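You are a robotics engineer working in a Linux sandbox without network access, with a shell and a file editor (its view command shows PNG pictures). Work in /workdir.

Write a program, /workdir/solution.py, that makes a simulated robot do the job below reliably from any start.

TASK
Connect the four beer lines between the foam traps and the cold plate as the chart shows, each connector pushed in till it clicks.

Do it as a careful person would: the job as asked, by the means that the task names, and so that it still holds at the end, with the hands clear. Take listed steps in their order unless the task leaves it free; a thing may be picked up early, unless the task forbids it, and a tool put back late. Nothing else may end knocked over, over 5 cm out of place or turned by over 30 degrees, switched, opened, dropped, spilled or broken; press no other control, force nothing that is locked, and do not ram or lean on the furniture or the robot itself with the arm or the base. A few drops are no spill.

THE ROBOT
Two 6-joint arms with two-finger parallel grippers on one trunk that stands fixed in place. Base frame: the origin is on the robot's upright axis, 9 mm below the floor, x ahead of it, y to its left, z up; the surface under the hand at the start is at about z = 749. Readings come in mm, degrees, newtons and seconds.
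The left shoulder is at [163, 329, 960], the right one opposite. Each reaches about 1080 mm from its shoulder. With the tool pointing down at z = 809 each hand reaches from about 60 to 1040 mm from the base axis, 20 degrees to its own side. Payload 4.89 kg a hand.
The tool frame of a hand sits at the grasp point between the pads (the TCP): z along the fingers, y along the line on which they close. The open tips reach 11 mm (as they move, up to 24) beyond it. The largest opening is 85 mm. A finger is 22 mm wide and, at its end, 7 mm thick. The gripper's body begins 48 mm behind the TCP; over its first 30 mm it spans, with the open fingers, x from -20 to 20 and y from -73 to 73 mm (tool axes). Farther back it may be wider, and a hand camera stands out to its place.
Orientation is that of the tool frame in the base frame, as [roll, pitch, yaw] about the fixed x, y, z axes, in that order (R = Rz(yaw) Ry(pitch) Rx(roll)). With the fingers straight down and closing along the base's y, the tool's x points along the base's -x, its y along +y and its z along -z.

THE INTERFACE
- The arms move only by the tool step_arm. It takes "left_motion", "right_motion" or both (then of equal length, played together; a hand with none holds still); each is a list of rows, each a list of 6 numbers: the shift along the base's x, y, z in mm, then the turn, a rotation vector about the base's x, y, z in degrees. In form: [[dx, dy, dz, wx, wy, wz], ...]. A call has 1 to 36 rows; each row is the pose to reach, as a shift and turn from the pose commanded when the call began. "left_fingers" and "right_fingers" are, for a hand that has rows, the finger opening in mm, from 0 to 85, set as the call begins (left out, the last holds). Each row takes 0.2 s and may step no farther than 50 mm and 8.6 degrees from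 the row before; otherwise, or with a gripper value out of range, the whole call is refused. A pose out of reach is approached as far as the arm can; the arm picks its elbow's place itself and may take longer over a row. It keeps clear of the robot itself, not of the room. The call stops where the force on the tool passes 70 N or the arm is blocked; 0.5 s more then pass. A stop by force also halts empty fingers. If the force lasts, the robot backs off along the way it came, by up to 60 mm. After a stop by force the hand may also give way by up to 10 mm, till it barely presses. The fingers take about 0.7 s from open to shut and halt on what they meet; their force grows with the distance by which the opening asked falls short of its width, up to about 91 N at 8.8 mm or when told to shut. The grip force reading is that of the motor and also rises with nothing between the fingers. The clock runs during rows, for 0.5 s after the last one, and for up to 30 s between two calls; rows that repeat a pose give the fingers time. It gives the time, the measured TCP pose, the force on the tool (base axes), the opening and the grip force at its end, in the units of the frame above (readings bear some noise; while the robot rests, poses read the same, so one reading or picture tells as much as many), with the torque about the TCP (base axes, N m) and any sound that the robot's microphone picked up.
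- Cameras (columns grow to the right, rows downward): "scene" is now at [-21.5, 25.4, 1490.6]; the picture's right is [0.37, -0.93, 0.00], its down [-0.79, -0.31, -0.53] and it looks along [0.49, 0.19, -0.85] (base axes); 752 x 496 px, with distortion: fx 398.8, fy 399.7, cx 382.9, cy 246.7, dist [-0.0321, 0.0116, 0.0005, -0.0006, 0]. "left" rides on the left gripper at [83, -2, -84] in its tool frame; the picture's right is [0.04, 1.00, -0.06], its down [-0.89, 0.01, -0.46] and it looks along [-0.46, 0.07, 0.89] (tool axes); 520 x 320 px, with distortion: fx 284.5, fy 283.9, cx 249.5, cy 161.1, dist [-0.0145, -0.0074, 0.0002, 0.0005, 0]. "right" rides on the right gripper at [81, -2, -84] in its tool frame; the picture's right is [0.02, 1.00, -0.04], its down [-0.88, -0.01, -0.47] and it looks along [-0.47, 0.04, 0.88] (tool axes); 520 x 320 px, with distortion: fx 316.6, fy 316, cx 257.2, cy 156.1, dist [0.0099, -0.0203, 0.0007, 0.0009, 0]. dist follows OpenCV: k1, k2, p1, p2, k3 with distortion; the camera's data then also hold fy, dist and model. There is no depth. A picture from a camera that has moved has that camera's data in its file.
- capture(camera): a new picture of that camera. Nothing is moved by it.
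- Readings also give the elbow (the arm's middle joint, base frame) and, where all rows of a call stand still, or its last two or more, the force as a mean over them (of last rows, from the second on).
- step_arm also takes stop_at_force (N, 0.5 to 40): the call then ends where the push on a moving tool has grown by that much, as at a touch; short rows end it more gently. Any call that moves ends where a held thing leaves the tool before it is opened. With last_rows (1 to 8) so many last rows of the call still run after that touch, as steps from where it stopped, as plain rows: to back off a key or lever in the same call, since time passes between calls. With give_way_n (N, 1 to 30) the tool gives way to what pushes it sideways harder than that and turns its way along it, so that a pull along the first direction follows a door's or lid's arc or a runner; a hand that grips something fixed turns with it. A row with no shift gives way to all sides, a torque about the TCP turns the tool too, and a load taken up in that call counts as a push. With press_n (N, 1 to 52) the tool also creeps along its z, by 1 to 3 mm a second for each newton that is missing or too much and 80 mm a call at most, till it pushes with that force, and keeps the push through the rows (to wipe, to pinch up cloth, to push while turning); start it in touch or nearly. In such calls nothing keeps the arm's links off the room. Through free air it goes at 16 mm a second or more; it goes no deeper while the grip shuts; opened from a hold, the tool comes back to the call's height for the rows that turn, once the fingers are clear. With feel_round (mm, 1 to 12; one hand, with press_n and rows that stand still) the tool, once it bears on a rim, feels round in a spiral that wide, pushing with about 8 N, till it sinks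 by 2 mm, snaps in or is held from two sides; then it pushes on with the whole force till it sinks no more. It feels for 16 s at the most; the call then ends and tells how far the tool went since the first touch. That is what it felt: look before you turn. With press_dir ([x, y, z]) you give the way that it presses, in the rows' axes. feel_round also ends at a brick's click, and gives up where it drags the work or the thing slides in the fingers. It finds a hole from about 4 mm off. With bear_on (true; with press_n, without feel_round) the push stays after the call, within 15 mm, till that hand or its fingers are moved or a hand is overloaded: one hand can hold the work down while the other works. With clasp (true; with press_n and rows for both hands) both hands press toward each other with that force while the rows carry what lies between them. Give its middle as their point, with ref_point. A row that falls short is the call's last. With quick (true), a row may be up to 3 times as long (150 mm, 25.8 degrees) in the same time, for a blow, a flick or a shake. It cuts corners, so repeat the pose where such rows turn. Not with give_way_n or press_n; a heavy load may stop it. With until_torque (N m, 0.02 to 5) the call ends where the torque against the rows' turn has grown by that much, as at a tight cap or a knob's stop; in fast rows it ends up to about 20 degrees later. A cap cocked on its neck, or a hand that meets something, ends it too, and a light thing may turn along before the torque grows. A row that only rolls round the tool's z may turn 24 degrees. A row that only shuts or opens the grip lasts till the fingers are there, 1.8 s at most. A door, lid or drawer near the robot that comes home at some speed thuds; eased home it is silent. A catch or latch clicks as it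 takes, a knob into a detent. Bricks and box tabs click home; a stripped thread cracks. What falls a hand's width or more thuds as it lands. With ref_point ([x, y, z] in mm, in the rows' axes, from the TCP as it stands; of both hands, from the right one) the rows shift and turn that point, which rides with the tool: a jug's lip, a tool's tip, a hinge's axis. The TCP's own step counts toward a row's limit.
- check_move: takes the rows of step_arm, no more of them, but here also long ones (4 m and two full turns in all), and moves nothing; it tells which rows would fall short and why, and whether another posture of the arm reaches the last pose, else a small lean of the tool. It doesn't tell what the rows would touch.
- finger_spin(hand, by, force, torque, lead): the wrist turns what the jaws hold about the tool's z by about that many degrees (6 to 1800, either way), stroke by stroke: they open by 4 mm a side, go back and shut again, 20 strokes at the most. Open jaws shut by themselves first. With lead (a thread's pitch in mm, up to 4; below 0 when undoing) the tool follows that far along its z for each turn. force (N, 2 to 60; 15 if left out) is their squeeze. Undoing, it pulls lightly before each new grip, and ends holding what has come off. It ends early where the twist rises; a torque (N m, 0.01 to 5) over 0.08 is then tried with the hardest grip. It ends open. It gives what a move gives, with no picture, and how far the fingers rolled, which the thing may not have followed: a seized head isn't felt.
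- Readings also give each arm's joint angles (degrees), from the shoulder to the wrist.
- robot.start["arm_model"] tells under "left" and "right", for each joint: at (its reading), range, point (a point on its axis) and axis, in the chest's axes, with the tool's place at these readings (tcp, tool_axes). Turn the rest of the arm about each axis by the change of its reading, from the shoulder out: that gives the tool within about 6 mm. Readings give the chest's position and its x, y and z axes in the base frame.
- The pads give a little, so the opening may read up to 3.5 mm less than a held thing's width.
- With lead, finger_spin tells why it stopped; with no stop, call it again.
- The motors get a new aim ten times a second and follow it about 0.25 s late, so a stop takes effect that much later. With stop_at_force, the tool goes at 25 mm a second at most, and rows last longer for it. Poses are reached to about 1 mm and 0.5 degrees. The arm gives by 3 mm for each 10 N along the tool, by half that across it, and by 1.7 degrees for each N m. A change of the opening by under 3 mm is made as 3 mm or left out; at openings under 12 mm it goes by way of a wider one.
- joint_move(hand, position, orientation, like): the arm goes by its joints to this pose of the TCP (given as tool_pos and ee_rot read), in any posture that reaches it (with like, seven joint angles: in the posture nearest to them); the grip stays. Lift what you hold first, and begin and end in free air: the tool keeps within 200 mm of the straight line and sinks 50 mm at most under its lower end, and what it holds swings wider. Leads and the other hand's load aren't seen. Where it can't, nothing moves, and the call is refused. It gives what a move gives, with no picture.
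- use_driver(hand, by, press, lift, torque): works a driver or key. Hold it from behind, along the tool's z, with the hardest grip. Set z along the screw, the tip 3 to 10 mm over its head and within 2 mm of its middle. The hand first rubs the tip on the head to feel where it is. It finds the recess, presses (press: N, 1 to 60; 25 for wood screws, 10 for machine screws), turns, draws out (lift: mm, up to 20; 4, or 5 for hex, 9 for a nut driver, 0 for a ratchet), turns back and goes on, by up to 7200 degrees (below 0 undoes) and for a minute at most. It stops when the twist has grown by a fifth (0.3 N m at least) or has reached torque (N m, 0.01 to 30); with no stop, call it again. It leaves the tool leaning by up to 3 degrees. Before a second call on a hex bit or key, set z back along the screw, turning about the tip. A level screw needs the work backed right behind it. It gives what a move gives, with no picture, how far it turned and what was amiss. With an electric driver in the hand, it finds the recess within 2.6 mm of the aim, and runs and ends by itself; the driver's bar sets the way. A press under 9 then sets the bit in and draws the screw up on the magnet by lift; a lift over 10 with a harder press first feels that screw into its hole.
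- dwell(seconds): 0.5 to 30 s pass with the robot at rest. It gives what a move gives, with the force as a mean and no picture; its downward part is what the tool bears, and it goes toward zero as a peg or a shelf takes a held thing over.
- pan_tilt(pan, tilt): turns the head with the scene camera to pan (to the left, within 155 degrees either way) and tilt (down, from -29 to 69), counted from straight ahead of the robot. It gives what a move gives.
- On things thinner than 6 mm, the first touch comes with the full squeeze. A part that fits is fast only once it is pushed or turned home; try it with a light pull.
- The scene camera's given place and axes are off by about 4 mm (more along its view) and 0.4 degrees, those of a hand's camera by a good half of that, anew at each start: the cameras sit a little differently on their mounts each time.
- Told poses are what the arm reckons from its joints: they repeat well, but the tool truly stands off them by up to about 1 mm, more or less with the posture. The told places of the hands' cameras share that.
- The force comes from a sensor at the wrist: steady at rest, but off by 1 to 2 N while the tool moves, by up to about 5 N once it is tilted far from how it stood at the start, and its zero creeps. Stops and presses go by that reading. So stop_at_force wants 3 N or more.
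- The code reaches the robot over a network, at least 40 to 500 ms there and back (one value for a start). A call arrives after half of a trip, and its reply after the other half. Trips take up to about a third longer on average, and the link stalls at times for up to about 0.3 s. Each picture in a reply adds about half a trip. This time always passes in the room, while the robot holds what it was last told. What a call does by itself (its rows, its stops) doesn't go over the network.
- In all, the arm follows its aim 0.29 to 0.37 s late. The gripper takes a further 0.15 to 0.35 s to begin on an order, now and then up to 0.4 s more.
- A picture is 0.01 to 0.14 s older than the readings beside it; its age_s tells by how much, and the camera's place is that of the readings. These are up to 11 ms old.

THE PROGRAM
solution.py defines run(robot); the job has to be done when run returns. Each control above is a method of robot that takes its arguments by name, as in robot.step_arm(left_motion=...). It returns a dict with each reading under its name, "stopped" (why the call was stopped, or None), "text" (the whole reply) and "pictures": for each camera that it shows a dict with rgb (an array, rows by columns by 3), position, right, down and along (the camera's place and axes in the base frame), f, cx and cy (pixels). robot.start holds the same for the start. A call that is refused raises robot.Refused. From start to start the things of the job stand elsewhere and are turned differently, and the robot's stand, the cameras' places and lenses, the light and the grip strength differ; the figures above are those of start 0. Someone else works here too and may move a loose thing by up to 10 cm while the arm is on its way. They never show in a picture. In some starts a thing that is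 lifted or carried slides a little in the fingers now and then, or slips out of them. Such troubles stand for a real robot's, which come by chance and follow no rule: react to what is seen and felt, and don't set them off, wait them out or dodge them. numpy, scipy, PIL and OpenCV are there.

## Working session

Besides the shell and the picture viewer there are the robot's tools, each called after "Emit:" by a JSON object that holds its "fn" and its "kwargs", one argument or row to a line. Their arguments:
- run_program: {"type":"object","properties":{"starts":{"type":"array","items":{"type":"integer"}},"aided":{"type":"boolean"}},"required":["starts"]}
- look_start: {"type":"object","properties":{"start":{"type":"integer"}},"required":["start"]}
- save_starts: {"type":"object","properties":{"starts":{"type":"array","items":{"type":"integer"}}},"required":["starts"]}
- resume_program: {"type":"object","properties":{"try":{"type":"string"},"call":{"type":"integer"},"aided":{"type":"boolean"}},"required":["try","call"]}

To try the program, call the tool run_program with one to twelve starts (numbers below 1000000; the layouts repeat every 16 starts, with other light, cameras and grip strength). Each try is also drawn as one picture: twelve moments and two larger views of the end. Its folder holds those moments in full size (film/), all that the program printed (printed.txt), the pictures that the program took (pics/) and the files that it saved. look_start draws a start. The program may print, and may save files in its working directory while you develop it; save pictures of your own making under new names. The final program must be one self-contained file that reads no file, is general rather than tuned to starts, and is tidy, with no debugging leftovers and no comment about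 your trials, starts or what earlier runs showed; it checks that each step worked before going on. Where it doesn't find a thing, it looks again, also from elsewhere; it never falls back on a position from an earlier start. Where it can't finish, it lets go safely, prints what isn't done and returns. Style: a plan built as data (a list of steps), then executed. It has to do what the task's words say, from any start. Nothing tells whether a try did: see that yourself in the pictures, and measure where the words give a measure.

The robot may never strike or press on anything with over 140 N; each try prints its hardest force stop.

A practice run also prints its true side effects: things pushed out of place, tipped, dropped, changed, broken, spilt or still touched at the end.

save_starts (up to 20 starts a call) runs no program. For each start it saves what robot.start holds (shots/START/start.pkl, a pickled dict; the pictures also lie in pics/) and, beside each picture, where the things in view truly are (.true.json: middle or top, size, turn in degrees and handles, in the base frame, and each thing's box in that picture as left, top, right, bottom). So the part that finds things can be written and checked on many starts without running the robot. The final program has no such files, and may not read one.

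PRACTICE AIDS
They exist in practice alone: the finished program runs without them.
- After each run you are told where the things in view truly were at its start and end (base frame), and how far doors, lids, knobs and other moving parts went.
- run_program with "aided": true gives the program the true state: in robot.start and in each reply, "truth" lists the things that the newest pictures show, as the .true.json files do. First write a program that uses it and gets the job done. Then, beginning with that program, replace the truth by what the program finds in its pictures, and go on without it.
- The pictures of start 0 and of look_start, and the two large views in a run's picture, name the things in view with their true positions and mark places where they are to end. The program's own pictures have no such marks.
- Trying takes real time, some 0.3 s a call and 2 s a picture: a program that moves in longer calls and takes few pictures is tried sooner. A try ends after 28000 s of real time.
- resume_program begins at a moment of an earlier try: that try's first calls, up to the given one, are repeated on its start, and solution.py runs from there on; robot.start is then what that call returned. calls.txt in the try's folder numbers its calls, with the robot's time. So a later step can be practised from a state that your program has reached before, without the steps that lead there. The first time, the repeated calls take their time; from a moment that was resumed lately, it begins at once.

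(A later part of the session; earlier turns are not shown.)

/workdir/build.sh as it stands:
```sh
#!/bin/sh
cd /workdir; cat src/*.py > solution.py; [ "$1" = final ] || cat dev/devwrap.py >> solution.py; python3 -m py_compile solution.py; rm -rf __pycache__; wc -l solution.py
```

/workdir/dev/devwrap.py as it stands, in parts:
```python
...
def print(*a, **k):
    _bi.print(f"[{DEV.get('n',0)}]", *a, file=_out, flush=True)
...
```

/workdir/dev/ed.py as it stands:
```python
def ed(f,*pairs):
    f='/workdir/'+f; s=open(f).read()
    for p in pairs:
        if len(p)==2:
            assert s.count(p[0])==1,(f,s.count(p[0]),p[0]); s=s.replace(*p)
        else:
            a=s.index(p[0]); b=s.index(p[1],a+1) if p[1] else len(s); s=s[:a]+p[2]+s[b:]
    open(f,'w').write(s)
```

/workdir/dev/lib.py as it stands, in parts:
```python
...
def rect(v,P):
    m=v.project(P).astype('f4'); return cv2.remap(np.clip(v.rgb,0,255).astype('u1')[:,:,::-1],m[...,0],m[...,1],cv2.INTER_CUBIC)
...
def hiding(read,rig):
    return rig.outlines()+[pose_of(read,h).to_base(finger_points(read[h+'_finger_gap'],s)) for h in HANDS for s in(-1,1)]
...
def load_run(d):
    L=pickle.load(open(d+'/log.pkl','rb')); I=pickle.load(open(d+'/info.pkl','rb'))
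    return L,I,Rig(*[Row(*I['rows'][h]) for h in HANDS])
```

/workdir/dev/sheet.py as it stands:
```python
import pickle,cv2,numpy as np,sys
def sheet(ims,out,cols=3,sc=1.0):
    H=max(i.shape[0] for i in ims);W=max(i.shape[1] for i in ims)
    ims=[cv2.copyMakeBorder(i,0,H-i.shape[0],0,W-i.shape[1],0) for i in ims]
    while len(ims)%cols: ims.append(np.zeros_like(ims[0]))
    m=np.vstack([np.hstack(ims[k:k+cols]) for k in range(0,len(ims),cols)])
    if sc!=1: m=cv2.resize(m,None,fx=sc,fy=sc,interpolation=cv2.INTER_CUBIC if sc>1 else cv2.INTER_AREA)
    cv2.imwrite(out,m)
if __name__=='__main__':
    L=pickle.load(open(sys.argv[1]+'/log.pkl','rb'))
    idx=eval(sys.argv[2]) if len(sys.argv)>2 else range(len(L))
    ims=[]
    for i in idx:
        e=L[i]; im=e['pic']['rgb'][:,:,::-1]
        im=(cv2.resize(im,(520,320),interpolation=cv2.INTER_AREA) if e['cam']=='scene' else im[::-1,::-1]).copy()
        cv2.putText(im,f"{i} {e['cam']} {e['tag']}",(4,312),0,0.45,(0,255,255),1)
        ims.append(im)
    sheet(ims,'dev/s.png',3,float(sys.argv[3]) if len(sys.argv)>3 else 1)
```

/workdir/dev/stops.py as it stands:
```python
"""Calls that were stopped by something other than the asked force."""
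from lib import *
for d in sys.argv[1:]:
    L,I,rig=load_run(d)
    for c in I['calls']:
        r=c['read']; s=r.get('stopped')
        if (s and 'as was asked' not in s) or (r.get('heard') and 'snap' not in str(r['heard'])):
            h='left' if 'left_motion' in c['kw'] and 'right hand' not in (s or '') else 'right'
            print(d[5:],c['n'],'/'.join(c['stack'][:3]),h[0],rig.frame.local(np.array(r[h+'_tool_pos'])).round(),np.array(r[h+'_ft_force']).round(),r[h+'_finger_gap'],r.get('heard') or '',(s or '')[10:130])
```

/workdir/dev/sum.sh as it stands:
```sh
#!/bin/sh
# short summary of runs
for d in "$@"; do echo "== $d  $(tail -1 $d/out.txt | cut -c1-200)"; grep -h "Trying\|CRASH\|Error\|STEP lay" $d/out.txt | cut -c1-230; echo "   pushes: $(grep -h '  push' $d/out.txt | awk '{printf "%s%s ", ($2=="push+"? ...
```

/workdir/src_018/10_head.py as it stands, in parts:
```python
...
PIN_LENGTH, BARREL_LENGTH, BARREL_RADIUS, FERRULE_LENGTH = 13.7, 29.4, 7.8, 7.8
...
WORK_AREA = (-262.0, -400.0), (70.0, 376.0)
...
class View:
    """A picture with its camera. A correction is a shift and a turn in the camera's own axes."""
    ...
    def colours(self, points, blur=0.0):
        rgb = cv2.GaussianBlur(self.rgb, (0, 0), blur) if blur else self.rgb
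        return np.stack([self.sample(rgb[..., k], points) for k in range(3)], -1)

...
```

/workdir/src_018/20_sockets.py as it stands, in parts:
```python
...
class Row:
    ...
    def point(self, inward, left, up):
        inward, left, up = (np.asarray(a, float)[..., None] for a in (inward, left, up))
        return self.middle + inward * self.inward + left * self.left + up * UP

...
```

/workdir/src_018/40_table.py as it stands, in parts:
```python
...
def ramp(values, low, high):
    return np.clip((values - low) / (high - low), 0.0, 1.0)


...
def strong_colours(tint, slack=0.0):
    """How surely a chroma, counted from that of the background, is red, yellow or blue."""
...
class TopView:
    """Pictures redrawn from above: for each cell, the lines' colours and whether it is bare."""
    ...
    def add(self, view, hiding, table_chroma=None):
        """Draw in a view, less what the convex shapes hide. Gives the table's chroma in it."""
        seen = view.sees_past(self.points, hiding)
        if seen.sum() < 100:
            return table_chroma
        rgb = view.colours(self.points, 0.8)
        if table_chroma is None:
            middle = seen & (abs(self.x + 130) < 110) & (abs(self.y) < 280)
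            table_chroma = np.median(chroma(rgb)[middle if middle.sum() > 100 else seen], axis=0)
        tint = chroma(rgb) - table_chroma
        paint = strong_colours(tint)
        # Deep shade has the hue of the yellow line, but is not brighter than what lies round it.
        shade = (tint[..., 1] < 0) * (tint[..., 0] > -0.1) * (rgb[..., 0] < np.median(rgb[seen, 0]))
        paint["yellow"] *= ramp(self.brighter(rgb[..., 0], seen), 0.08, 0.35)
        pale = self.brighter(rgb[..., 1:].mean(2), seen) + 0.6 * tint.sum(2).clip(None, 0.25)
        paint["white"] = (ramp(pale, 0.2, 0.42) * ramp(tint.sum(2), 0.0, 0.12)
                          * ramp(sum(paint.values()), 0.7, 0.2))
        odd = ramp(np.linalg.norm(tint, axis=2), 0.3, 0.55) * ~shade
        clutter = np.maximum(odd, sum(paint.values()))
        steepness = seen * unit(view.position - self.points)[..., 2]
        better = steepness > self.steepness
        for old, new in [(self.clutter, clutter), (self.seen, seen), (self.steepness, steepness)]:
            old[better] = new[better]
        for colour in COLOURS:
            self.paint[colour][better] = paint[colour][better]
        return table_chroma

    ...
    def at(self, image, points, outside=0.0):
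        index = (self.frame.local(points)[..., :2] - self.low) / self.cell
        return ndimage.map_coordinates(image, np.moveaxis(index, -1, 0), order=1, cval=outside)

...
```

```bash
cd /workdir && cat > dev/t_spot.py <<'EOF'
# python3 dev/t_spot.py colour RUN n x y [RUN n x y ...]: survey n, crop round rig point
from lib import *
c=sys.argv[1]; A=sys.argv[2:]; ims=[]
for d,n,x,y in zip(A[::4],A[1::4],A[2::4],A[3::4]):
    L,I,rig=load_run('runs/'+d); S=[e for e in L if 'survey' in e['stack']]; tc={}
    for a,b in zip(S[::2],S[1::2]):
        if a is not S[0] and a['n']!=int(n): continue
        top=TopView(rig.frame,*WORK_AREA,2.0)
        for f in (a,b): tc[f['cam']]=top.add(View(f['pic'],f['corr']),hiding(f['read'],rig),tc.get(f['cam']))
        if a['n']==int(n): break
    f=a if float(y)>0 else b; v=View(f['pic'],f['corr'])
    X,Y=np.meshgrid(float(x)+np.arange(60,-60,-.33),float(y)+np.arange(70,-70,-.33),indexing='ij'); P=rig.frame.point(X,Y,BARREL_RADIUS)
    p=(top.at(top.paint[c],P)*255).astype('u1')
    ims.append(np.hstack([rect(v,P),np.dstack([p]*3)]))
    print(v.colours(rig.frame.point(float(x)+np.arange(-12,13,3),float(y),BARREL_RADIUS),0.8).round().astype(int).tolist(), tc)
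cv2.imwrite('dev/s.png',np.vstack(ims))
EOF
python3 dev/t_spot.py yellow 018_start29 59 -249 228 018_start58 62 -244 242
```

```text
[[145, 116, 78], [168, 142, 76], [242, 223, 113], [248, 238, 139], [249, 234, 132], [243, 209, 88], [197, 156, 51], [97, 85, 48], [111, 118, 93]] {'left': array([-0.1, -0.2], dtype=float32), 'right': array([-0.2, -0.3], dtype=float32)}
[[155, 159, 85], [231, 228, 102], [255, 253, 125], [255, 255, 149], [255, 254, 126], [250, 236, 81], [198, 176, 55], [126, 126, 65], [124, 144, 97]] {'left': array([-0.2, -0.3], dtype=float32), 'right': array([-0.1, -0.4], dtype=float32)}
```

View /workdir/dev/s.png

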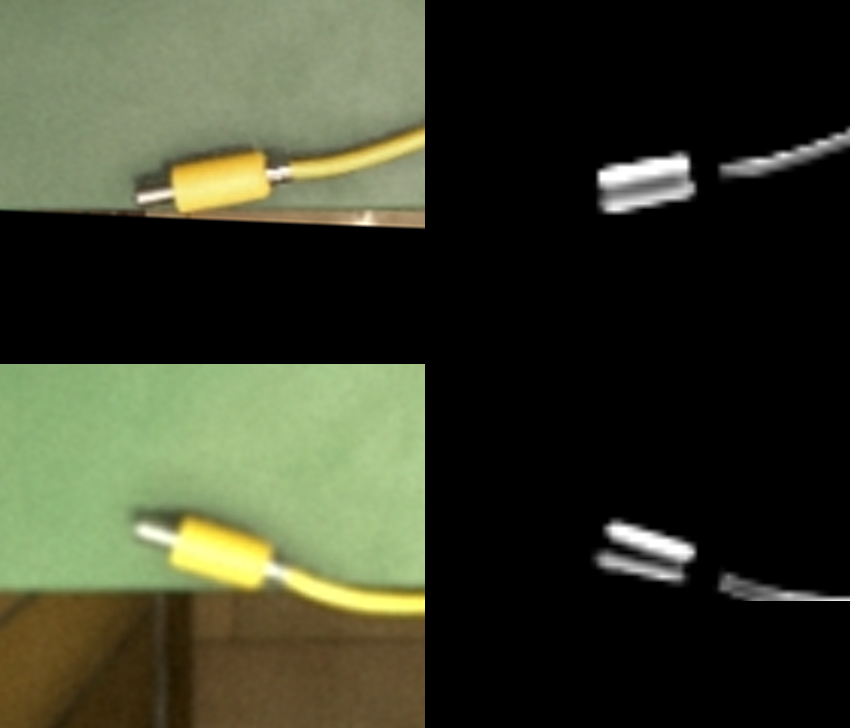

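```bash
cd /workdir && PYTHONPATH=dev:$PYTHONPATH python3 - <<'EOF'
from ed import ed
ed('src/40_table.py',
("""        paint = strong_colours(tint)
""","""        paint = strong_colours(tint)
        glaring = ramp(rgb[..., :2].min(2), 200, 225) * ramp(tint[..., 1], -0.04, -0.14)
        paint["yellow"] = np.maximum(paint["yellow"], glaring)
"""))
EOF
sed -i 's/^for d in sorted(glob.glob(sys.argv\[1\] if len(sys.argv)>1 else .runs\/01\*.)):/for d in sys.argv[1:]:/' dev/t_reg.py; nproc; (for g in 014 015 016 018; do python3 dev/t_reg.py runs/$g* > /tmp/reg$g.txt & done; wait; cat /tmp/reg01[4568].txt | grep -v "blue\|-73" | cut -c1-100); ./build.sh
```

```text
2
miss runs/014_start14 69 red [ -12.3 -212.2    8.2] 7.0
miss runs/014_start15 601 yellow [ -78.5 -147.4    9.1] 9.0
353 5 [-2.2 -0.1  1.4] [0.9 0.9 0.1] [-5.2 -3.1  1.1]
miss runs/015_start9 212 yellow [-199.5  254.4    7.1] 488.0
298 26 [-2.1 -0.2  1.4] [0.9 1.  0.1] [-4.8 -3.6  1. ]
miss runs/016_start8 280 yellow [ -20.2 -192.3    7.7] 7.0
225 5 [-2.  -0.2  1.4] [1.1 0.9 0.1] [-6.  -3.1  1.1]
miss runs/018_start29 181 red [-149.2 -142.2    9.8] 11.0
miss runs/018_start29 216 white [-64.8  80.2   8.8] 483.0
miss runs/018_start29 216 white [-163.5 -401.7    8.8] 9.0
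miss runs/018_start29 237 white [-64.8  80.2   8.8] 483.0
miss runs/018_start29 237 white [-163.5 -401.7    8.8] 9.0
miss runs/018_start29 258 white [-64.8  80.2   8.8] 482.0
miss runs/018_start29 258 white [-163.5 -401.7    8.8] 9.0
miss runs/018_start58 401 white [-83.4 103.5   7.8] 416.0
383 10 [-2.   0.2  1.4] [1.  0.8 0.1] [-5.1 -2.   1. ]
1843 solution.py
```

Emit:
{"fn": "run_program", "kwargs": {
  "starts": [29,61,72,73,74,63,60,25,24,64,70,68],
  "aided": true
}}

```text
start 29: the program ran to its end; ended at 759 s after 529 calls; force stops 0; side effects: none; picture: runs/019_start29/film.png
truly, at the start (base frame, mm): red beer line middle [773.0, 124.0, 740.0]; red connector middle [865.0, 351.0, 739.0], turned 133.0 degrees; red connector middle [686.0, -105.0, 739.0], turned 148.0 degrees; yellow beer line middle [659.0, 103.0, 735.0]; yellow connector middle [745.0, 331.0, 739.0], turned 161.0 degrees; yellow connector middle [552.0, -118.0, 739.0], turned -30.0 degrees; blue beer line middle [790.0, 44.0, 735.0]; blue connector middle [915.0, 249.0, 739.0], turned 159.0 degrees; blue connector middle [640.0, -149.0, 739.0], turned -37.0 degrees; white beer line middle [721.0, 34.0, 736.0]; white connector middle [850.0, 243.0, 739.0], turned 139.0 degrees; white connector middle [602.0, -183.0, 739.0], turned -28.0 degrees; whisky box middle [537.0, -259.0, 749.0], turned -119.0 degrees; whisky box middle [477.0, -223.0, 749.0], turned -121.0 degrees; whisky box middle [597.0, -295.0, 749.0], turned -122.0 degrees; shortbread box middle [665.0, -336.0, 748.0], turned -119.0 degrees
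truly, at the end (base frame, mm): red beer line middle [761.0, 103.0, 761.0]; red connector middle [936.0, 189.0, 771.0], turned 60.0 degrees; red connector middle [777.0, -76.0, 771.0], turned 58.0 degrees; yellow beer line middle [755.0, 74.0, 748.0]; yellow connector middle [911.0, 146.0, 770.0], turned 131.0 degrees; yellow connector middle [802.0, -34.0, 771.0], turned -69.0 degrees; blue beer line middle [718.0, 17.0, 746.0]; blue connector middle [885.0, 103.0, 771.0], turned -111.0 degrees; blue connector middle [725.0, -162.0, 771.0], turned -16.0 degrees; white beer line middle [724.0, 56.0, 762.0]; white connector middle [859.0, 61.0, 771.0], turned 57.0 degrees; white connector middle [750.0, -119.0, 771.0], turned 57.0 degrees; whisky box middle [537.0, -259.0, 749.0], turned -119.0 degrees; whisky box middle [597.0, -295.0, 749.0], turned -122.0 degrees; whisky box middle [477.0, -223.0, 749.0], turned -121.0 degrees; shortbread box middle [665.0, -336.0, 748.0], turned -119.0 degrees

start 61: the program ran to its end; ended at 865 s after 587 calls; force stops 1, the hardest at 73 N; side effects: none; picture: runs/019_start61/film.png
truly, at the start (base frame, mm): red beer line middle [773.0, 125.0, 740.0]; red connector middle [865.0, 351.0, 739.0], turned 135.0 degrees; red connector middle [686.0, -104.0, 739.0], turned 148.0 degrees; yellow beer line middle [659.0, 103.0, 735.0]; yellow connector middle [746.0, 331.0, 739.0], turned 160.0 degrees; yellow connector middle [552.0, -118.0, 739.0], turned -30.0 degrees; blue beer line middle [790.0, 45.0, 735.0]; blue connector middle [920.0, 248.0, 739.0], turned 156.0 degrees; blue connector middle [639.0, -148.0, 739.0], turned -42.0 degrees; white beer line middle [721.0, 34.0, 736.0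]; white connector middle [851.0, 243.0, 739.0], turned 139.0 degrees; white connector middle [603.0, -184.0, 739.0], turned -28.0 degrees; whisky box middle [597.0, -295.0, 749.0], turned -122.0 degrees; shortbread box middle [665.0, -336.0, 748.0], turned -119.0 degrees; whisky box middle [537.0, -259.0, 749.0], turned -119.0 degrees; whisky box middle [477.0, -223.0, 749.0], turned -121.0 degrees
truly, at the end (base frame, mm): red beer line middle [762.0, 104.0, 753.0]; red connector middle [936.0, 189.0, 771.0], turned 83.0 degrees; red connector middle [777.0, -76.0, 771.0], turned -119.0 degrees; yellow beer line middle [753.0, 75.0, 753.0]; yellow connector middle [911.0, 146.0, 770.0], turned 178.0 degrees; yellow connector middle [802.0, -34.0, 771.0], turned -27.0 degrees; blue beer line middle [713.0, 13.0, 747.0]; blue connector middle [885.0, 103.0, 771.0], turned -120.0 degrees; blue connector middle [725.0, -162.0, 770.0], turned -119.0 degrees; white beer line middle [717.0, 41.0, 755.0]; white connector middle [859.0, 61.0, 771.0], turned 57.0 degrees; white connector middle [751.0, -119.0, 771.0], turned 60.0 degrees; whisky box middle [537.0, -259.0, 749.0], turned -119.0 degrees; whisky box middle [597.0, -295.0, 749.0], turned -122.0 degrees; whisky box middle [477.0, -223.0, 749.0], turned -121.0 degrees; shortbread box middle [665.0, -336.0, 748.0], turned -119.0 degrees

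start 72: the program ran to its end; ended at 777 s after 547 calls; force stops 0; side effects: none; picture: runs/019_start72/film.png
truly, at the start (base frame, mm): red beer line middle [424.0, 174.0, 736.0]; red connector middle [413.0, 418.0, 739.0], turned -175.0 degrees; red connector middle [426.0, -52.0, 742.0], turned 8.0 degrees; yellow beer line middle [325.0, 261.0, 735.0]; yellow connector middle [309.0, 504.0, 739.0], turned 173.0 degrees; yellow connector middle [395.0, 29.0, 739.0], turned 17.0 degrees; blue beer line middle [368.0, 179.0, 737.0]; blue connector middle [344.0, 415.0, 739.0], turned 18.0 degrees; blue connector middle [307.0, -55.0, 739.0], turned 152.0 degrees; white beer line middle [249.0, 175.0, 735.0]; white connector middle [236.0, -70.0, 739.0], turned -7.0 degrees; line chart middle [686.0, 168.0, 873.0], turned -90.0 degrees; whisky box middle [399.0, -200.0, 749.0], turned -90.0 degrees; shortbread box middle [479.0, -250.0, 750.0], turned -91.0 degrees; whisky box middle [329.0, -201.0, 749.0], turned -87.0 degrees; tweed purse middle [588.0, -217.0, 743.0]
truly, at the end (base frame, mm): red beer line middle [342.0, 216.0, 748.0]; red connector middle [430.0, 389.0, 770.0], turned -89.0 degrees; red connector middle [436.0, 81.0, 770.0], turned -84.0 degrees; yellow beer line middle [313.0, 220.0, 750.0]; yellow connector middle [431.0, 340.0, 770.0], turned 93.0 degrees; yellow connector middle [435.0, 129.0, 770.0], turned 85.0 degrees; blue beer line middle [332.0, 129.0, 750.0]; blue connector middle [432.0, 291.0, 770.0], turned -96.0 degrees; blue connector middle [438.0, -18.0, 770.0], turned -88.0 degrees; white beer line middle [313.0, 124.0, 753.0]; white connector middle [431.0, 242.0, 770.0], turned 98.0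 degrees; white connector middle [436.0, 31.0, 770.0], turned -57.0 degrees; whisky box middle [329.0, -201.0, 749.0], turned -87.0 degrees; whisky box middle [399.0, -200.0, 749.0], turned -90.0 degrees; whisky box middle [259.0, -203.0, 749.0], turned -89.0 degrees; shortbread box middle [479.0, -250.0, 750.0], turned -91.0 degrees
truly, parts that move: brown carton left top flap turns from 90 (shut) to 0 (open) degrees: 0 at the start, 0 to 0 on the way, 0 at the end

start 73: the program ran to its end; ended at 582 s after 403 calls; force stops 0; side effects: none; picture: runs/019_start73/film.png
truly, at the start (base frame, mm): red beer line middle [760.0, 45.0, 753.0]; red connector middle [801.0, 286.0, 755.0], turned -9.0 degrees; red connector middle [740.0, -197.0, 755.0], turned -180.0 degrees; yellow beer line middle [718.0, 81.0, 751.0]; yellow connector middle [735.0, 322.0, 755.0], turned -155.0 degrees; yellow connector middle [648.0, -152.0, 755.0], turned 156.0 degrees; blue beer line middle [834.0, 27.0, 751.0]; blue connector middle [909.0, 260.0, 755.0], turned 159.0 degrees; blue connector middle [788.0, -212.0, 755.0], turned 176.0 degrees; white beer line middle [792.0, 79.0, 751.0]; white connector middle [871.0, 309.0, 755.0], turned 167.0 degrees; white connector middle [687.0, -143.0, 755.0], turned -36.0 degrees; whisky box middle [631.0, -348.0, 765.0], turned -103.0 degrees; whisky box middle [706.0, -309.0, 765.0], turned -97.0 degrees
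truly, at the end (base frame, mm): red beer line middle [785.0, 96.0, 774.0]; red connector middle [907.0, 253.0, 785.0], turned -99.0 degrees; red connector middle [861.0, -50.0, 786.0], turned -104.0 degrees; yellow beer line middle [767.0, 93.0, 780.0]; yellow connector middle [900.0, 207.0, 785.0], turned -139.0 degrees; yellow connector middle [869.0, -3.0, 786.0], turned -106.0 degrees; blue beer line middle [772.0, 37.0, 778.0]; blue connector middle [893.0, 160.0, 786.0], turned -98.0 degrees; blue connector middle [847.0, -144.0, 785.0], turned -100.0 degrees; white beer line middle [758.0, 42.0, 775.0]; white connector middle [885.0, 114.0, 785.0], turned -110.0 degrees; white connector middle [854.0, -97.0, 785.0], turned -34.0 degrees; whisky box middle [706.0, -309.0, 765.0], turned -97.0 degrees; shortbread box middle [862.0, -314.0, 765.0], turned -92.0 degrees; whisky box middle [777.0, -336.0, 765.0], turned -98.0 degrees; whisky box middle [631.0, -348.0, 765.0], turned -103.0 degrees

start 74: the program ran to its end; ended at 781 s after 526 calls; force stops 0; side effects: none; picture: runs/019_start74/film.png
truly, at the start (base frame, mm): red beer line middle [457.0, 233.0, 739.0]; red connector middle [475.0, 473.0, 743.0], turned 4.0 degrees; red connector middle [420.0, -7.0, 743.0], turned -5.0 degrees; yellow beer line middle [299.0, 236.0, 720.0]; yellow connector middle [349.0, 467.0, 745.0], turned -37.0 degrees; yellow connector middle [312.0, -1.0, 743.0], turned -167.0 degrees; blue beer line middle [480.0, 249.0, 743.0]; blue connector middle [520.0, 489.0, 743.0], turned 21.0 degrees; blue connector middle [437.0, 8.0, 743.0], turned -21.0 degrees; white beer line middle [504.0, 203.0, 741.0]; white connector middle [460.0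, 440.0, 744.0], turned 52.0 degrees; white connector middle [494.0, -42.0, 743.0], turned 172.0 degrees; shortbread box middle [555.0, -148.0, 755.0], turned -116.0 degrees; whisky box middle [463.0, -179.0, 753.0], turned -98.0 degrees; whisky box middle [397.0, -134.0, 753.0], turned -88.0 degrees; tweed purse middle [688.0, -170.0, 747.0]
truly, at the end (base frame, mm): red beer line middle [452.0, 252.0, 755.0]; red connector middle [575.0, 401.0, 775.0], turned -111.0 degrees; red connector middle [538.0, 94.0, 775.0], turned -17.0 degrees; yellow beer line middle [436.0, 249.0, 755.0]; yellow connector middle [569.0, 352.0, 775.0], turned 98.0 degrees; yellow connector middle [544.0, 143.0, 775.0], turned 12.0 degrees; blue beer line middle [444.0, 162.0, 755.0]; blue connector middle [563.0, 302.0, 775.0], turned -106.0 degrees; blue connector middle [526.0, -5.0, 775.0], turned 69.0 degrees; white beer line middle [438.0, 182.0, 761.0]; white connector middle [557.0, 253.0, 775.0], turned 82.0 degrees; white connector middle [532.0, 44.0, 775.0], turned 84.0 degrees; whisky box middle [397.0, -134.0, 753.0], turned -88.0 degrees; shortbread box middle [555.0, -148.0, 755.0], turned -116.0 degrees; whisky box middle [463.0, -179.0, 753.0], turned -98.0 degrees; whisky box middle [318.0, -220.0, 753.0], turned -60.0 degrees

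start 63: the program ran to its end; ended at 685 s after 510 calls; force stops 0; side effects: yellow line a on the floor; picture: runs/019_start63/film.png
truly, at the start (base frame, mm): red beer line middle [360.0, 209.0, 745.0]; red connector middle [428.0, 444.0, 749.0], turned 156.0 degrees; red connector middle [336.0, -34.0, 749.0], turned -178.0 degrees; yellow beer line middle [318.0, 225.0, 745.0]; yellow connector middle [325.0, 470.0, 749.0], turned -173.0 degrees; yellow connector middle [319.0, -19.0, 749.0], turned -3.0 degrees; blue beer line middle [487.0, 176.0, 747.0]; blue connector middle [491.0, 420.0, 749.0], turned 0.0 degrees; blue connector middle [493.0, -68.0, 749.0], turned -177.0 degrees; white beer line middle [466.0, 281.0, 750.0]; white connector middle [444.0, 527.0, 749.0], turned 6.0 degrees; white connector middle [501.0, 38.0, 749.0], turned -172.0 degrees; line chart middle [782.0, 172.0, 868.0], turned -73.0 degrees; tweed purse middle [668.0, -141.0, 753.0]; shortbread box middle [563.0, -200.0, 758.0], turned -88.0 degrees; whisky box middle [495.0, -221.0, 758.0], turned -87.0 degrees
truly, at the end (base frame, mm): red beer line middle [421.0, 227.0, 765.0]; red connector middle [525.0, 386.0, 779.0], turned -94.0 degrees; red connector middle [527.0, 79.0, 779.0], turned 25.0 degrees; yellow beer line middle [284.0, -2.0, 29.0]; yellow connector middle [494.0, -121.0, 9.0], turned -113.0 degrees; blue beer line middle [424.0, 130.0, 760.0]; blue connector middle [524.0, 291.0, 779.0], turned -92.0 degrees; blue connector middle [528.0, -16.0, 779.0], turned -89.0 degrees; white beer line middle [406.0, 137.0, 766.0]; white connector middle [525.0, 244.0, 779.0], turned -90.0 degrees; white connector middle [527.0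, 32.0, 779.0], turned -90.0 degrees; shortbread box middle [563.0, -200.0, 758.0], turned -88.0 degrees; whisky box middle [357.0, -174.0, 758.0], turned -93.0 degrees; whisky box middle [495.0, -221.0, 758.0], turned -87.0 degrees; whisky box middle [418.0, -213.0, 758.0], turned -90.0 degrees; tweed purse middle [668.0, -141.0, 753.0]

start 60: the program ran to its end; ended at 619 s after 431 calls; force stops 0; side effects: none; picture: runs/019_start60/film.png
truly, at the start (base frame, mm): red beer line middle [499.0, 132.0, 734.0]; red connector middle [529.0, 374.0, 738.0], turned 167.0 degrees; red connector middle [520.0, -108.0, 738.0], turned -176.0 degrees; yellow beer line middle [386.0, 165.0, 734.0]; yellow connector middle [310.0, 390.0, 738.0], turned 28.0 degrees; yellow connector middle [400.0, -78.0, 738.0], turned -179.0 degrees; blue beer line middle [453.0, 163.0, 734.0]; blue connector middle [482.0, 405.0, 738.0], turned 174.0 degrees; blue connector middle [441.0, -78.0, 738.0], turned 176.0 degrees; white beer line middle [444.0, 216.0, 736.0]; white connector middle [410.0, 457.0, 738.0], turned 13.0 degrees; white connector middle [467.0, -28.0, 738.0], turned -174.0 degrees; whisky box middle [496.0, -216.0, 749.0], turned -89.0 degrees; shortbread box middle [592.0, -226.0, 750.0], turned -101.0 degrees; whisky box middle [431.0, -194.0, 749.0], turned -88.0 degrees; tweed purse middle [738.0, -189.0, 743.0]
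truly, at the end (base frame, mm): red beer line middle [438.0, 224.0, 760.0]; red connector middle [537.0, 394.0, 769.0], turned -89.0 degrees; red connector middle [542.0, 86.0, 769.0], turned -87.0 degrees; yellow beer line middle [431.0, 207.0, 753.0]; yellow connector middle [538.0, 346.0, 769.0], turned -168.0 degrees; yellow connector middle [541.0, 134.0, 769.0], turned -59.0 degrees; blue beer line middle [437.0, 149.0, 748.0]; blue connector middle [538.0, 298.0, 769.0], turned 162.0 degrees; blue connector middle [543.0, -9.0, 769.0], turned -51.0 degrees; white beer line middle [433.0, 144.0, 757.0]; white connector middle [539.0, 250.0, 769.0], turned -95.0 degrees; white connector middle [543.0, 38.0, 769.0], turned -87.0 degrees; whisky box middle [431.0, -194.0, 749.0], turned -88.0 degrees; whisky box middle [361.0, -195.0, 749.0], turned -90.0 degrees; whisky box middle [496.0, -216.0, 749.0], turned -89.0 degrees; shortbread box middle [592.0, -226.0, 750.0], turned -101.0 degrees
truly, parts that move: brown carton left bottom flap turns from 90 (shut) to 0 (open) degrees: 0 at the start, 0 to 0 on the way, 0 at the end

start 25: the program ran to its end; ended at 698 s after 443 calls; force stops 0; side effects: none; picture: runs/019_start25/film.png
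truly, at the start (base frame, mm): red beer line middle [761.0, 45.0, 753.0]; red connector middle [797.0, 285.0, 755.0], turned -5.0 degrees; red connector middle [748.0, -195.0, 755.0], turned -175.0 degrees; yellow beer line middle [721.0, 79.0, 751.0]; yellow connector middle [725.0, 317.0, 755.0], turned 6.0 degrees; yellow connector middle [643.0, -151.0, 755.0], turned 150.0 degrees; blue beer line middle [834.0, 27.0, 751.0]; blue connector middle [910.0, 259.0, 755.0], turned 161.0 degrees; blue connector middle [797.0, -210.0, 755.0], turned -1.0 degrees; white beer line middle [793.0, 77.0, 751.0]; white connector middle [861.0, 308.0, 755.0], turned -174.0 degrees; white connector middle [691.0, -144.0, 755.0], turned -28.0 degrees; whisky box middle [631.0, -348.0, 765.0], turned -103.0 degrees; whisky box middle [706.0, -309.0, 765.0], turned -97.0 degrees; whisky box middle [777.0, -336.0, 765.0], turned -98.0 degrees
truly, at the end (base frame, mm): red beer line middle [781.0, 110.0, 766.0]; red connector middle [907.0, 254.0, 785.0], turned -101.0 degrees; red connector middle [862.0, -50.0, 785.0], turned -95.0 degrees; yellow beer line middle [774.0, 83.0, 770.0]; yellow connector middle [900.0, 207.0, 785.0], turned 144.0 degrees; yellow connector middle [869.0, -3.0, 785.0], turned 75.0 degrees; blue beer line middle [767.0, 24.0, 765.0]; blue connector middle [893.0, 160.0, 785.0], turned 128.0 degrees; blue connector middle [847.0, -144.0, 785.0], turned -84.0 degrees; white beer line middle [757.0, 32.0, 768.0]; white connector middle [886.0, 113.0, 786.0], turned -35.0 degrees; white connector middle [854.0, -97.0, 785.0], turned -97.0 degrees; whisky box middle [706.0, -309.0, 765.0], turned -97.0 degrees; shortbread box middle [862.0, -314.0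, 765.0], turned -92.0 degrees; whisky box middle [777.0, -336.0, 765.0], turned -98.0 degrees; whisky box middle [631.0, -348.0, 765.0], turned -103.0 degrees

start 24: the program ran to its end; ended at 762 s after 535 calls; force stops 1, the hardest at 70 N; side effects: none; picture: runs/019_start24/film.png
truly, at the start (base frame, mm): red beer line middle [424.0, 174.0, 736.0]; red connector middle [413.0, 418.0, 739.0], turned 0.0 degrees; red connector middle [424.0, -52.0, 742.0], turned 7.0 degrees; yellow beer line middle [323.0, 260.0, 735.0]; yellow connector middle [299.0, 503.0, 739.0], turned 177.0 degrees; yellow connector middle [398.0, 30.0, 739.0], turned 18.0 degrees; blue beer line middle [369.0, 179.0, 737.0]; blue connector middle [345.0, 415.0, 739.0], turned 18.0 degrees; blue connector middle [309.0, -56.0, 739.0], turned 153.0 degrees; white beer line middle [249.0, 174.0, 735.0]; white connector middle [235.0, -71.0, 739.0], turned -12.0 degrees; line chart middle [686.0, 169.0, 873.0], turned -90.0 degrees; tweed purse middle [588.0, -217.0, 743.0]; whisky box middle [399.0, -200.0, 749.0], turned -90.0 degrees; shortbread box middle [479.0, -250.0, 750.0], turned -91.0 degrees; whisky box middle [329.0, -201.0, 749.0], turned -87.0 degrees
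truly, at the end (base frame, mm): red beer line middle [340.0, 219.0, 749.0]; red connector middle [430.0, 389.0, 770.0], turned -88.0 degrees; red connector middle [436.0, 81.0, 771.0], turned 90.0 degrees; yellow beer line middle [313.0, 220.0, 750.0]; yellow connector middle [431.0, 340.0, 770.0], turned 96.0 degrees; yellow connector middle [435.0, 129.0, 770.0], turned -83.0 degrees; blue beer line middle [333.0, 128.0, 751.0]; blue connector middle [432.0, 291.0, 770.0], turned -94.0 degrees; blue connector middle [438.0, -18.0, 770.0], turned -89.0 degrees; white beer line middle [314.0, 124.0, 755.0]; white connector middle [433.0, 242.0, 770.0], turned 98.0 degrees; white connector middle [437.0, 31.0, 770.0], turned -65.0 degrees; whisky box middle [329.0, -201.0, 749.0], turned -87.0 degrees; whisky box middle [399.0, -200.0, 749.0], turned -90.0 degrees; whisky box middle [259.0, -203.0, 749.0], turned -89.0 degrees; shortbread box middle [479.0, -250.0, 750.0], turned -91.0 degrees
truly, parts that move: brown carton left top flap turns from 90 (shut) to 0 (open) degrees: 0 at the start, 0 to 0 on the way, 0 at the end

start 64: the program ran to its end; ended at 703 s after 441 calls; force stops 0; side effects: none; picture: runs/019_start64/film.png
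truly, at the start (base frame, mm): red beer line middle [407.0, 243.0, 753.0]; red connector middle [381.0, 488.0, 757.0], turned -176.0 degrees; red connector middle [425.0, -4.0, 757.0], turned 180.0 degrees; yellow beer line middle [277.0, 203.0, 753.0]; yellow connector middle [287.0, 446.0, 757.0], turned -16.0 degrees; yellow connector middle [281.0, -43.0, 757.0], turned 178.0 degrees; blue beer line middle [459.0, 283.0, 753.0]; blue connector middle [464.0, 529.0, 757.0], turned 174.0 degrees; blue connector middle [485.0, 40.0, 757.0], turned -162.0 degrees; white beer line middle [329.0, 306.0, 753.0]; white connector middle [333.0, 552.0, 757.0], turned 180.0 degrees; white connector middle [325.0, 60.0, 757.0], turned -4.0 degrees; shortbread box middle [536.0, -122.0, 766.0], turned -87.0 degrees; tweed purse middle [660.0, -105.0, 762.0]; whisky box middle [460.0, -118.0, 766.0], turned -91.0 degrees; whisky box middle [384.0, -131.0, 766.0], turned -87.0 degrees
truly, at the end (base frame, mm): red beer line middle [385.0, 296.0, 769.0]; red connector middle [485.0, 460.0, 789.0], turned -130.0 degrees; red connector middle [491.0, 151.0, 789.0], turned -53.0 degrees; yellow beer line middle [369.0, 291.0, 772.0]; yellow connector middle [486.0, 411.0, 789.0], turned 94.0 degrees; yellow connector middle [490.0, 200.0, 789.0], turned 90.0 degrees; blue beer line middle [387.0, 199.0, 769.0]; blue connector middle [487.0, 361.0, 789.0], turned 96.0 degrees; blue connector middle [493.0, 52.0, 789.0], turned 86.0 degrees; white beer line middle [370.0, 194.0, 769.0]; white connector middle [488.0, 312.0, 789.0], turned 96.0 degrees; white connector middle [492.0, 102.0, 789.0], turned 64.0 degrees; whisky box middle [460.0, -118.0, 766.0], turned -91.0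 degrees; whisky box middle [384.0, -131.0, 766.0], turned -87.0 degrees; shortbread box middle [536.0, -122.0, 766.0], turned -87.0 degrees; whisky box middle [318.0, -151.0, 766.0], turned -83.0 degrees
truly, parts that move: brown carton left bottom flap turns from 90 (shut) to 0 (open) degrees: 0 at the start, 0 to 0 on the way, 0 at the end; brown carton front bottom flap turns from 90 (shut) to 0 (open) degrees: 0 at the start, 0 to 0 on the way, 0 at the end

start 70: the program ran to its end; ended at 585 s after 474 calls; force stops 0; side effects: yellow line a on the floor; yellow line b is still touched; picture: runs/019_start70/film.png
truly, at the start (base frame, mm): 
truly, at the end (base frame, mm):

start 68: the program ran to its end; ended at 723 s after 469 calls; force stops 0; side effects: none; picture: runs/019_start68/film.png
truly, at the start (base frame, mm): 
truly, at the end (base frame, mm):
```

```bash
cd /workdir && cat > dev/S.sh <<'EOF'
#!/bin/sh
dev/sum.sh "$@" | grep -v pushes | sed "s/line's connector for//g; s/Trying again: could not//; s/ in the clear//" | cut -c1-170 | uniq -f1; python3 dev/stops.py "$@" | cut -c1-200
EOF
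chmod +x dev/S.sh; dev/S.sh runs/019*; python3 dev/ins.py -b runs/019* | grep -E "==|FAIL|LOOSE| st" | cut -c1-300
```

```text
== runs/019_start24  [535] All four lines are connected as the chart shows.
[75] STEP lay the red  socket 2
[93] STEP lay the red  ALE
[195] STEP lay the red  socket 2
[338] STEP lay the yellow  PALE
[442] STEP lay the white  CIDER
== runs/019_start25  [443] All four lines are connected as the chart shows.
[66] STEP lay the blue  PORTER
[268] STEP lay the blue  socket 4
== runs/019_start29  [529] All four lines are connected as the chart shows.
[151] STEP lay the red  socket 2
[285] STEP lay the white  CIDER
[432] STEP lay the white  socket 3
== runs/019_start60  [431] All four lines are connected as the chart shows.
[69] STEP lay the red  ALE
[261] STEP lay the red  socket 2
== runs/019_start61  [587] All four lines are connected as the chart shows.
[151] STEP lay the blue  socket 4
[258] STEP lay the white  CIDER
[278] STEP lay the red  socket 2
[281]  lay the red  socket 2: the line does not come along
[302] STEP lay the white  CIDER
[325]  take the white  CIDER: the fingers stand 4 mm apart, 7 mm above their place
[333]  take the red  socket 2: the right hand did not arrive (None)
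[345] STEP lay the red  socket 2
[348]  lay the red  socket 2: the line does not come along
[368] STEP lay the white  CIDER
[388] STEP lay the red  socket 2
== runs/019_start63  [510] Stopped: could not connect the lines: there were too many tries. Not connected: the yellow  PALE, the yellow  socket 1.
[243]  take the red  socket 2: the fingers stand 22 mm apart, 10 mm above their place
[258]  take the red  socket 2: the fingers stand 0 mm apart, 10 mm above their place
[274]  take the yellow  socket 1: the fingers stand 20 mm apart, 11 mm above their place
[287] STEP lay the yellow  socket 1
== runs/019_start64  [441] All four lines are connected as the chart shows.
[69] STEP lay the blue  PORTER
[87] STEP lay the blue  socket 4
[346] STEP lay the yellow  PALE
== runs/019_start68  [469] All four lines are connected as the chart shows.
[73] STEP lay the white  socket 3
[91] STEP lay the white  CIDER
[210]  take the red  socket 2: the fingers stand 22 mm apart, 5 mm above their place
== runs/019_start70  [474] Stopped: could not connect the lines: there were too many tries. Not connected: the yellow  PALE, the yellow  socket 1.
[66] STEP lay the blue  socket 4
[312]  take the yellow  socket 1: the fingers stand 16 mm apart, -0 mm above their place
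[324] STEP lay the yellow  socket 1
== runs/019_start72  [547] All four lines are connected as the chart shows.
[75] STEP lay the red  socket 2
[93] STEP lay the red  ALE
[264] Trying again: the blue  socket 4 has come out
[267]  take the blue  socket 4: there is no room for the fingers
[293]  take the blue  socket 4: it is not there
[305] STEP lay the blue  socket 4
[364] STEP lay the yellow  PALE
[459] STEP lay the white  CIDER
== runs/019_start73  [403] All four lines are connected as the chart shows.
[66] STEP lay the blue  PORTER
== runs/019_start74  [526] All four lines are connected as the chart shows.
[66] STEP lay the blue  socket 4
[409]  push home the yellow  PALE: could not ease the pin in: the pin sticks 4 mm deep
019_start24 441 close_on/take/execute l [-178.  228.   31.] [-1. -2. -0.] 15.3   row 1 (left hand): the force on the tool passed its limit at 70 N (the readings are from after the stop); the commanded
019_start61 301 close_on/take/execute l [-119.  187.   39.] [-1. -1.  4.] 16.3   row 1 (left hand): the force on the tool passed its limit at 73 N (the readings are from after the stop); the commanded
019_start63 294 rise/lay_down/move_clear r [-151. -134.  125.] [ 0.  0. -0.] 16.4 thud, thud 
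019_start70 331 rise/lay_down/move_clear r [-115. -146.  124.] [-1. -1.  2.] 20.7 thud, thud 
019_start72 306 haul/lift/lay_down r [ -75. -196.  112.] [ 0.  1. -1.] 4.9 pop 
019_start72 314 set_fingers/travel/park r [-103. -172.  306.] [-0. -0. -0.] 85.3 thud 
019_start73 84 close_on/take/execute l [-39. 140.  29.] [ 2.  0. -0.] 5.3   row 1 (left hand): the held thing left the tool; the commanded pose is now the measured one
== runs/019_start24
255 t76 <5.6> <0:0.6> <-2:0.1> <2:3.4> 13N@3.4 13N@4.3 19N@4.4 st6 15N@4.7 15N@4.8 19N@5.5 st12 14N@5.8 13N@6.0 13N@8.0 c4.5 GAP15.6 20N@7.2 23N@9.1 41N@9.3 44N@9.4 49N@10.3 51N@10.3 54N@10.4 GAP10.5 17N@-16.9 27N@-17.0 35N@-16.8 42N@-16.7 43N@-14.0S GAP15.6 ok
== runs/019_start25
== runs/019_start29
189 t90 <1.9> <0:3.6> 13N@4.5 17N@4.5 18N@4.5 st6 14N@6.1 13N@6.7 c6.8 23N@7.2 31N@7.7 37N@8.5 45N@9.0 46N@10.4 50N@11.1 50N@11.7 GAP10.1 19N@-13.4 28N@-13.3 36N@-13.2 47N@-13.1 47N@-13.2 54N@-13.1 49N@-11.5S GAP16.0 ok
== runs/019_start60
== runs/019_start61
455 t82 <2.5> <0:3.8> 11N@4.9 16N@4.9 18N@5.8 st6 c6.2 17N@8.4 23N@9.9 36N@10.5 45N@10.6 49N@10.6 53N@10.7 54N@10.7 GAP10.0 15N@-15.8 26N@-15.7 33N@-15.3 44N@-15.1 41N@-12.1S GAP15.5 ok
== runs/019_start63
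== runs/019_start64
== runs/019_start68
== runs/019_start70
== runs/019_start72
155 t79 <3.3> <0:1.1> 13N@1.0 13N@1.0 <-2:0.6> <2:4.9> 14N@4.9 17N@4.9 21N@4.9 st6 c6.5 21N@8.0 33N@8.0 19N@14.6S ok
== runs/019_start73
== runs/019_start74
352 t98 <3.9> <0:0.2> <-2:0.2> <2:0.1> <-4:0.7> <4:-0.3> <-6:3.3> 14N@4.4 15N@4.4 20N@5.0 st6 18N@4.8 13N@4.8 21N@4.8 st12 17N@3.7 19N@3.7 17N@3.7 FAIL the pin sticks 4 mm deep
487 t90 <2.8> <0:3.1> 10N@4.4 14N@4.5 12N@6.5 st6 c7.9 GAP15.8 21N@6.9 23N@8.3 36N@8.5 37N@10.6 44N@13.0S ok
```

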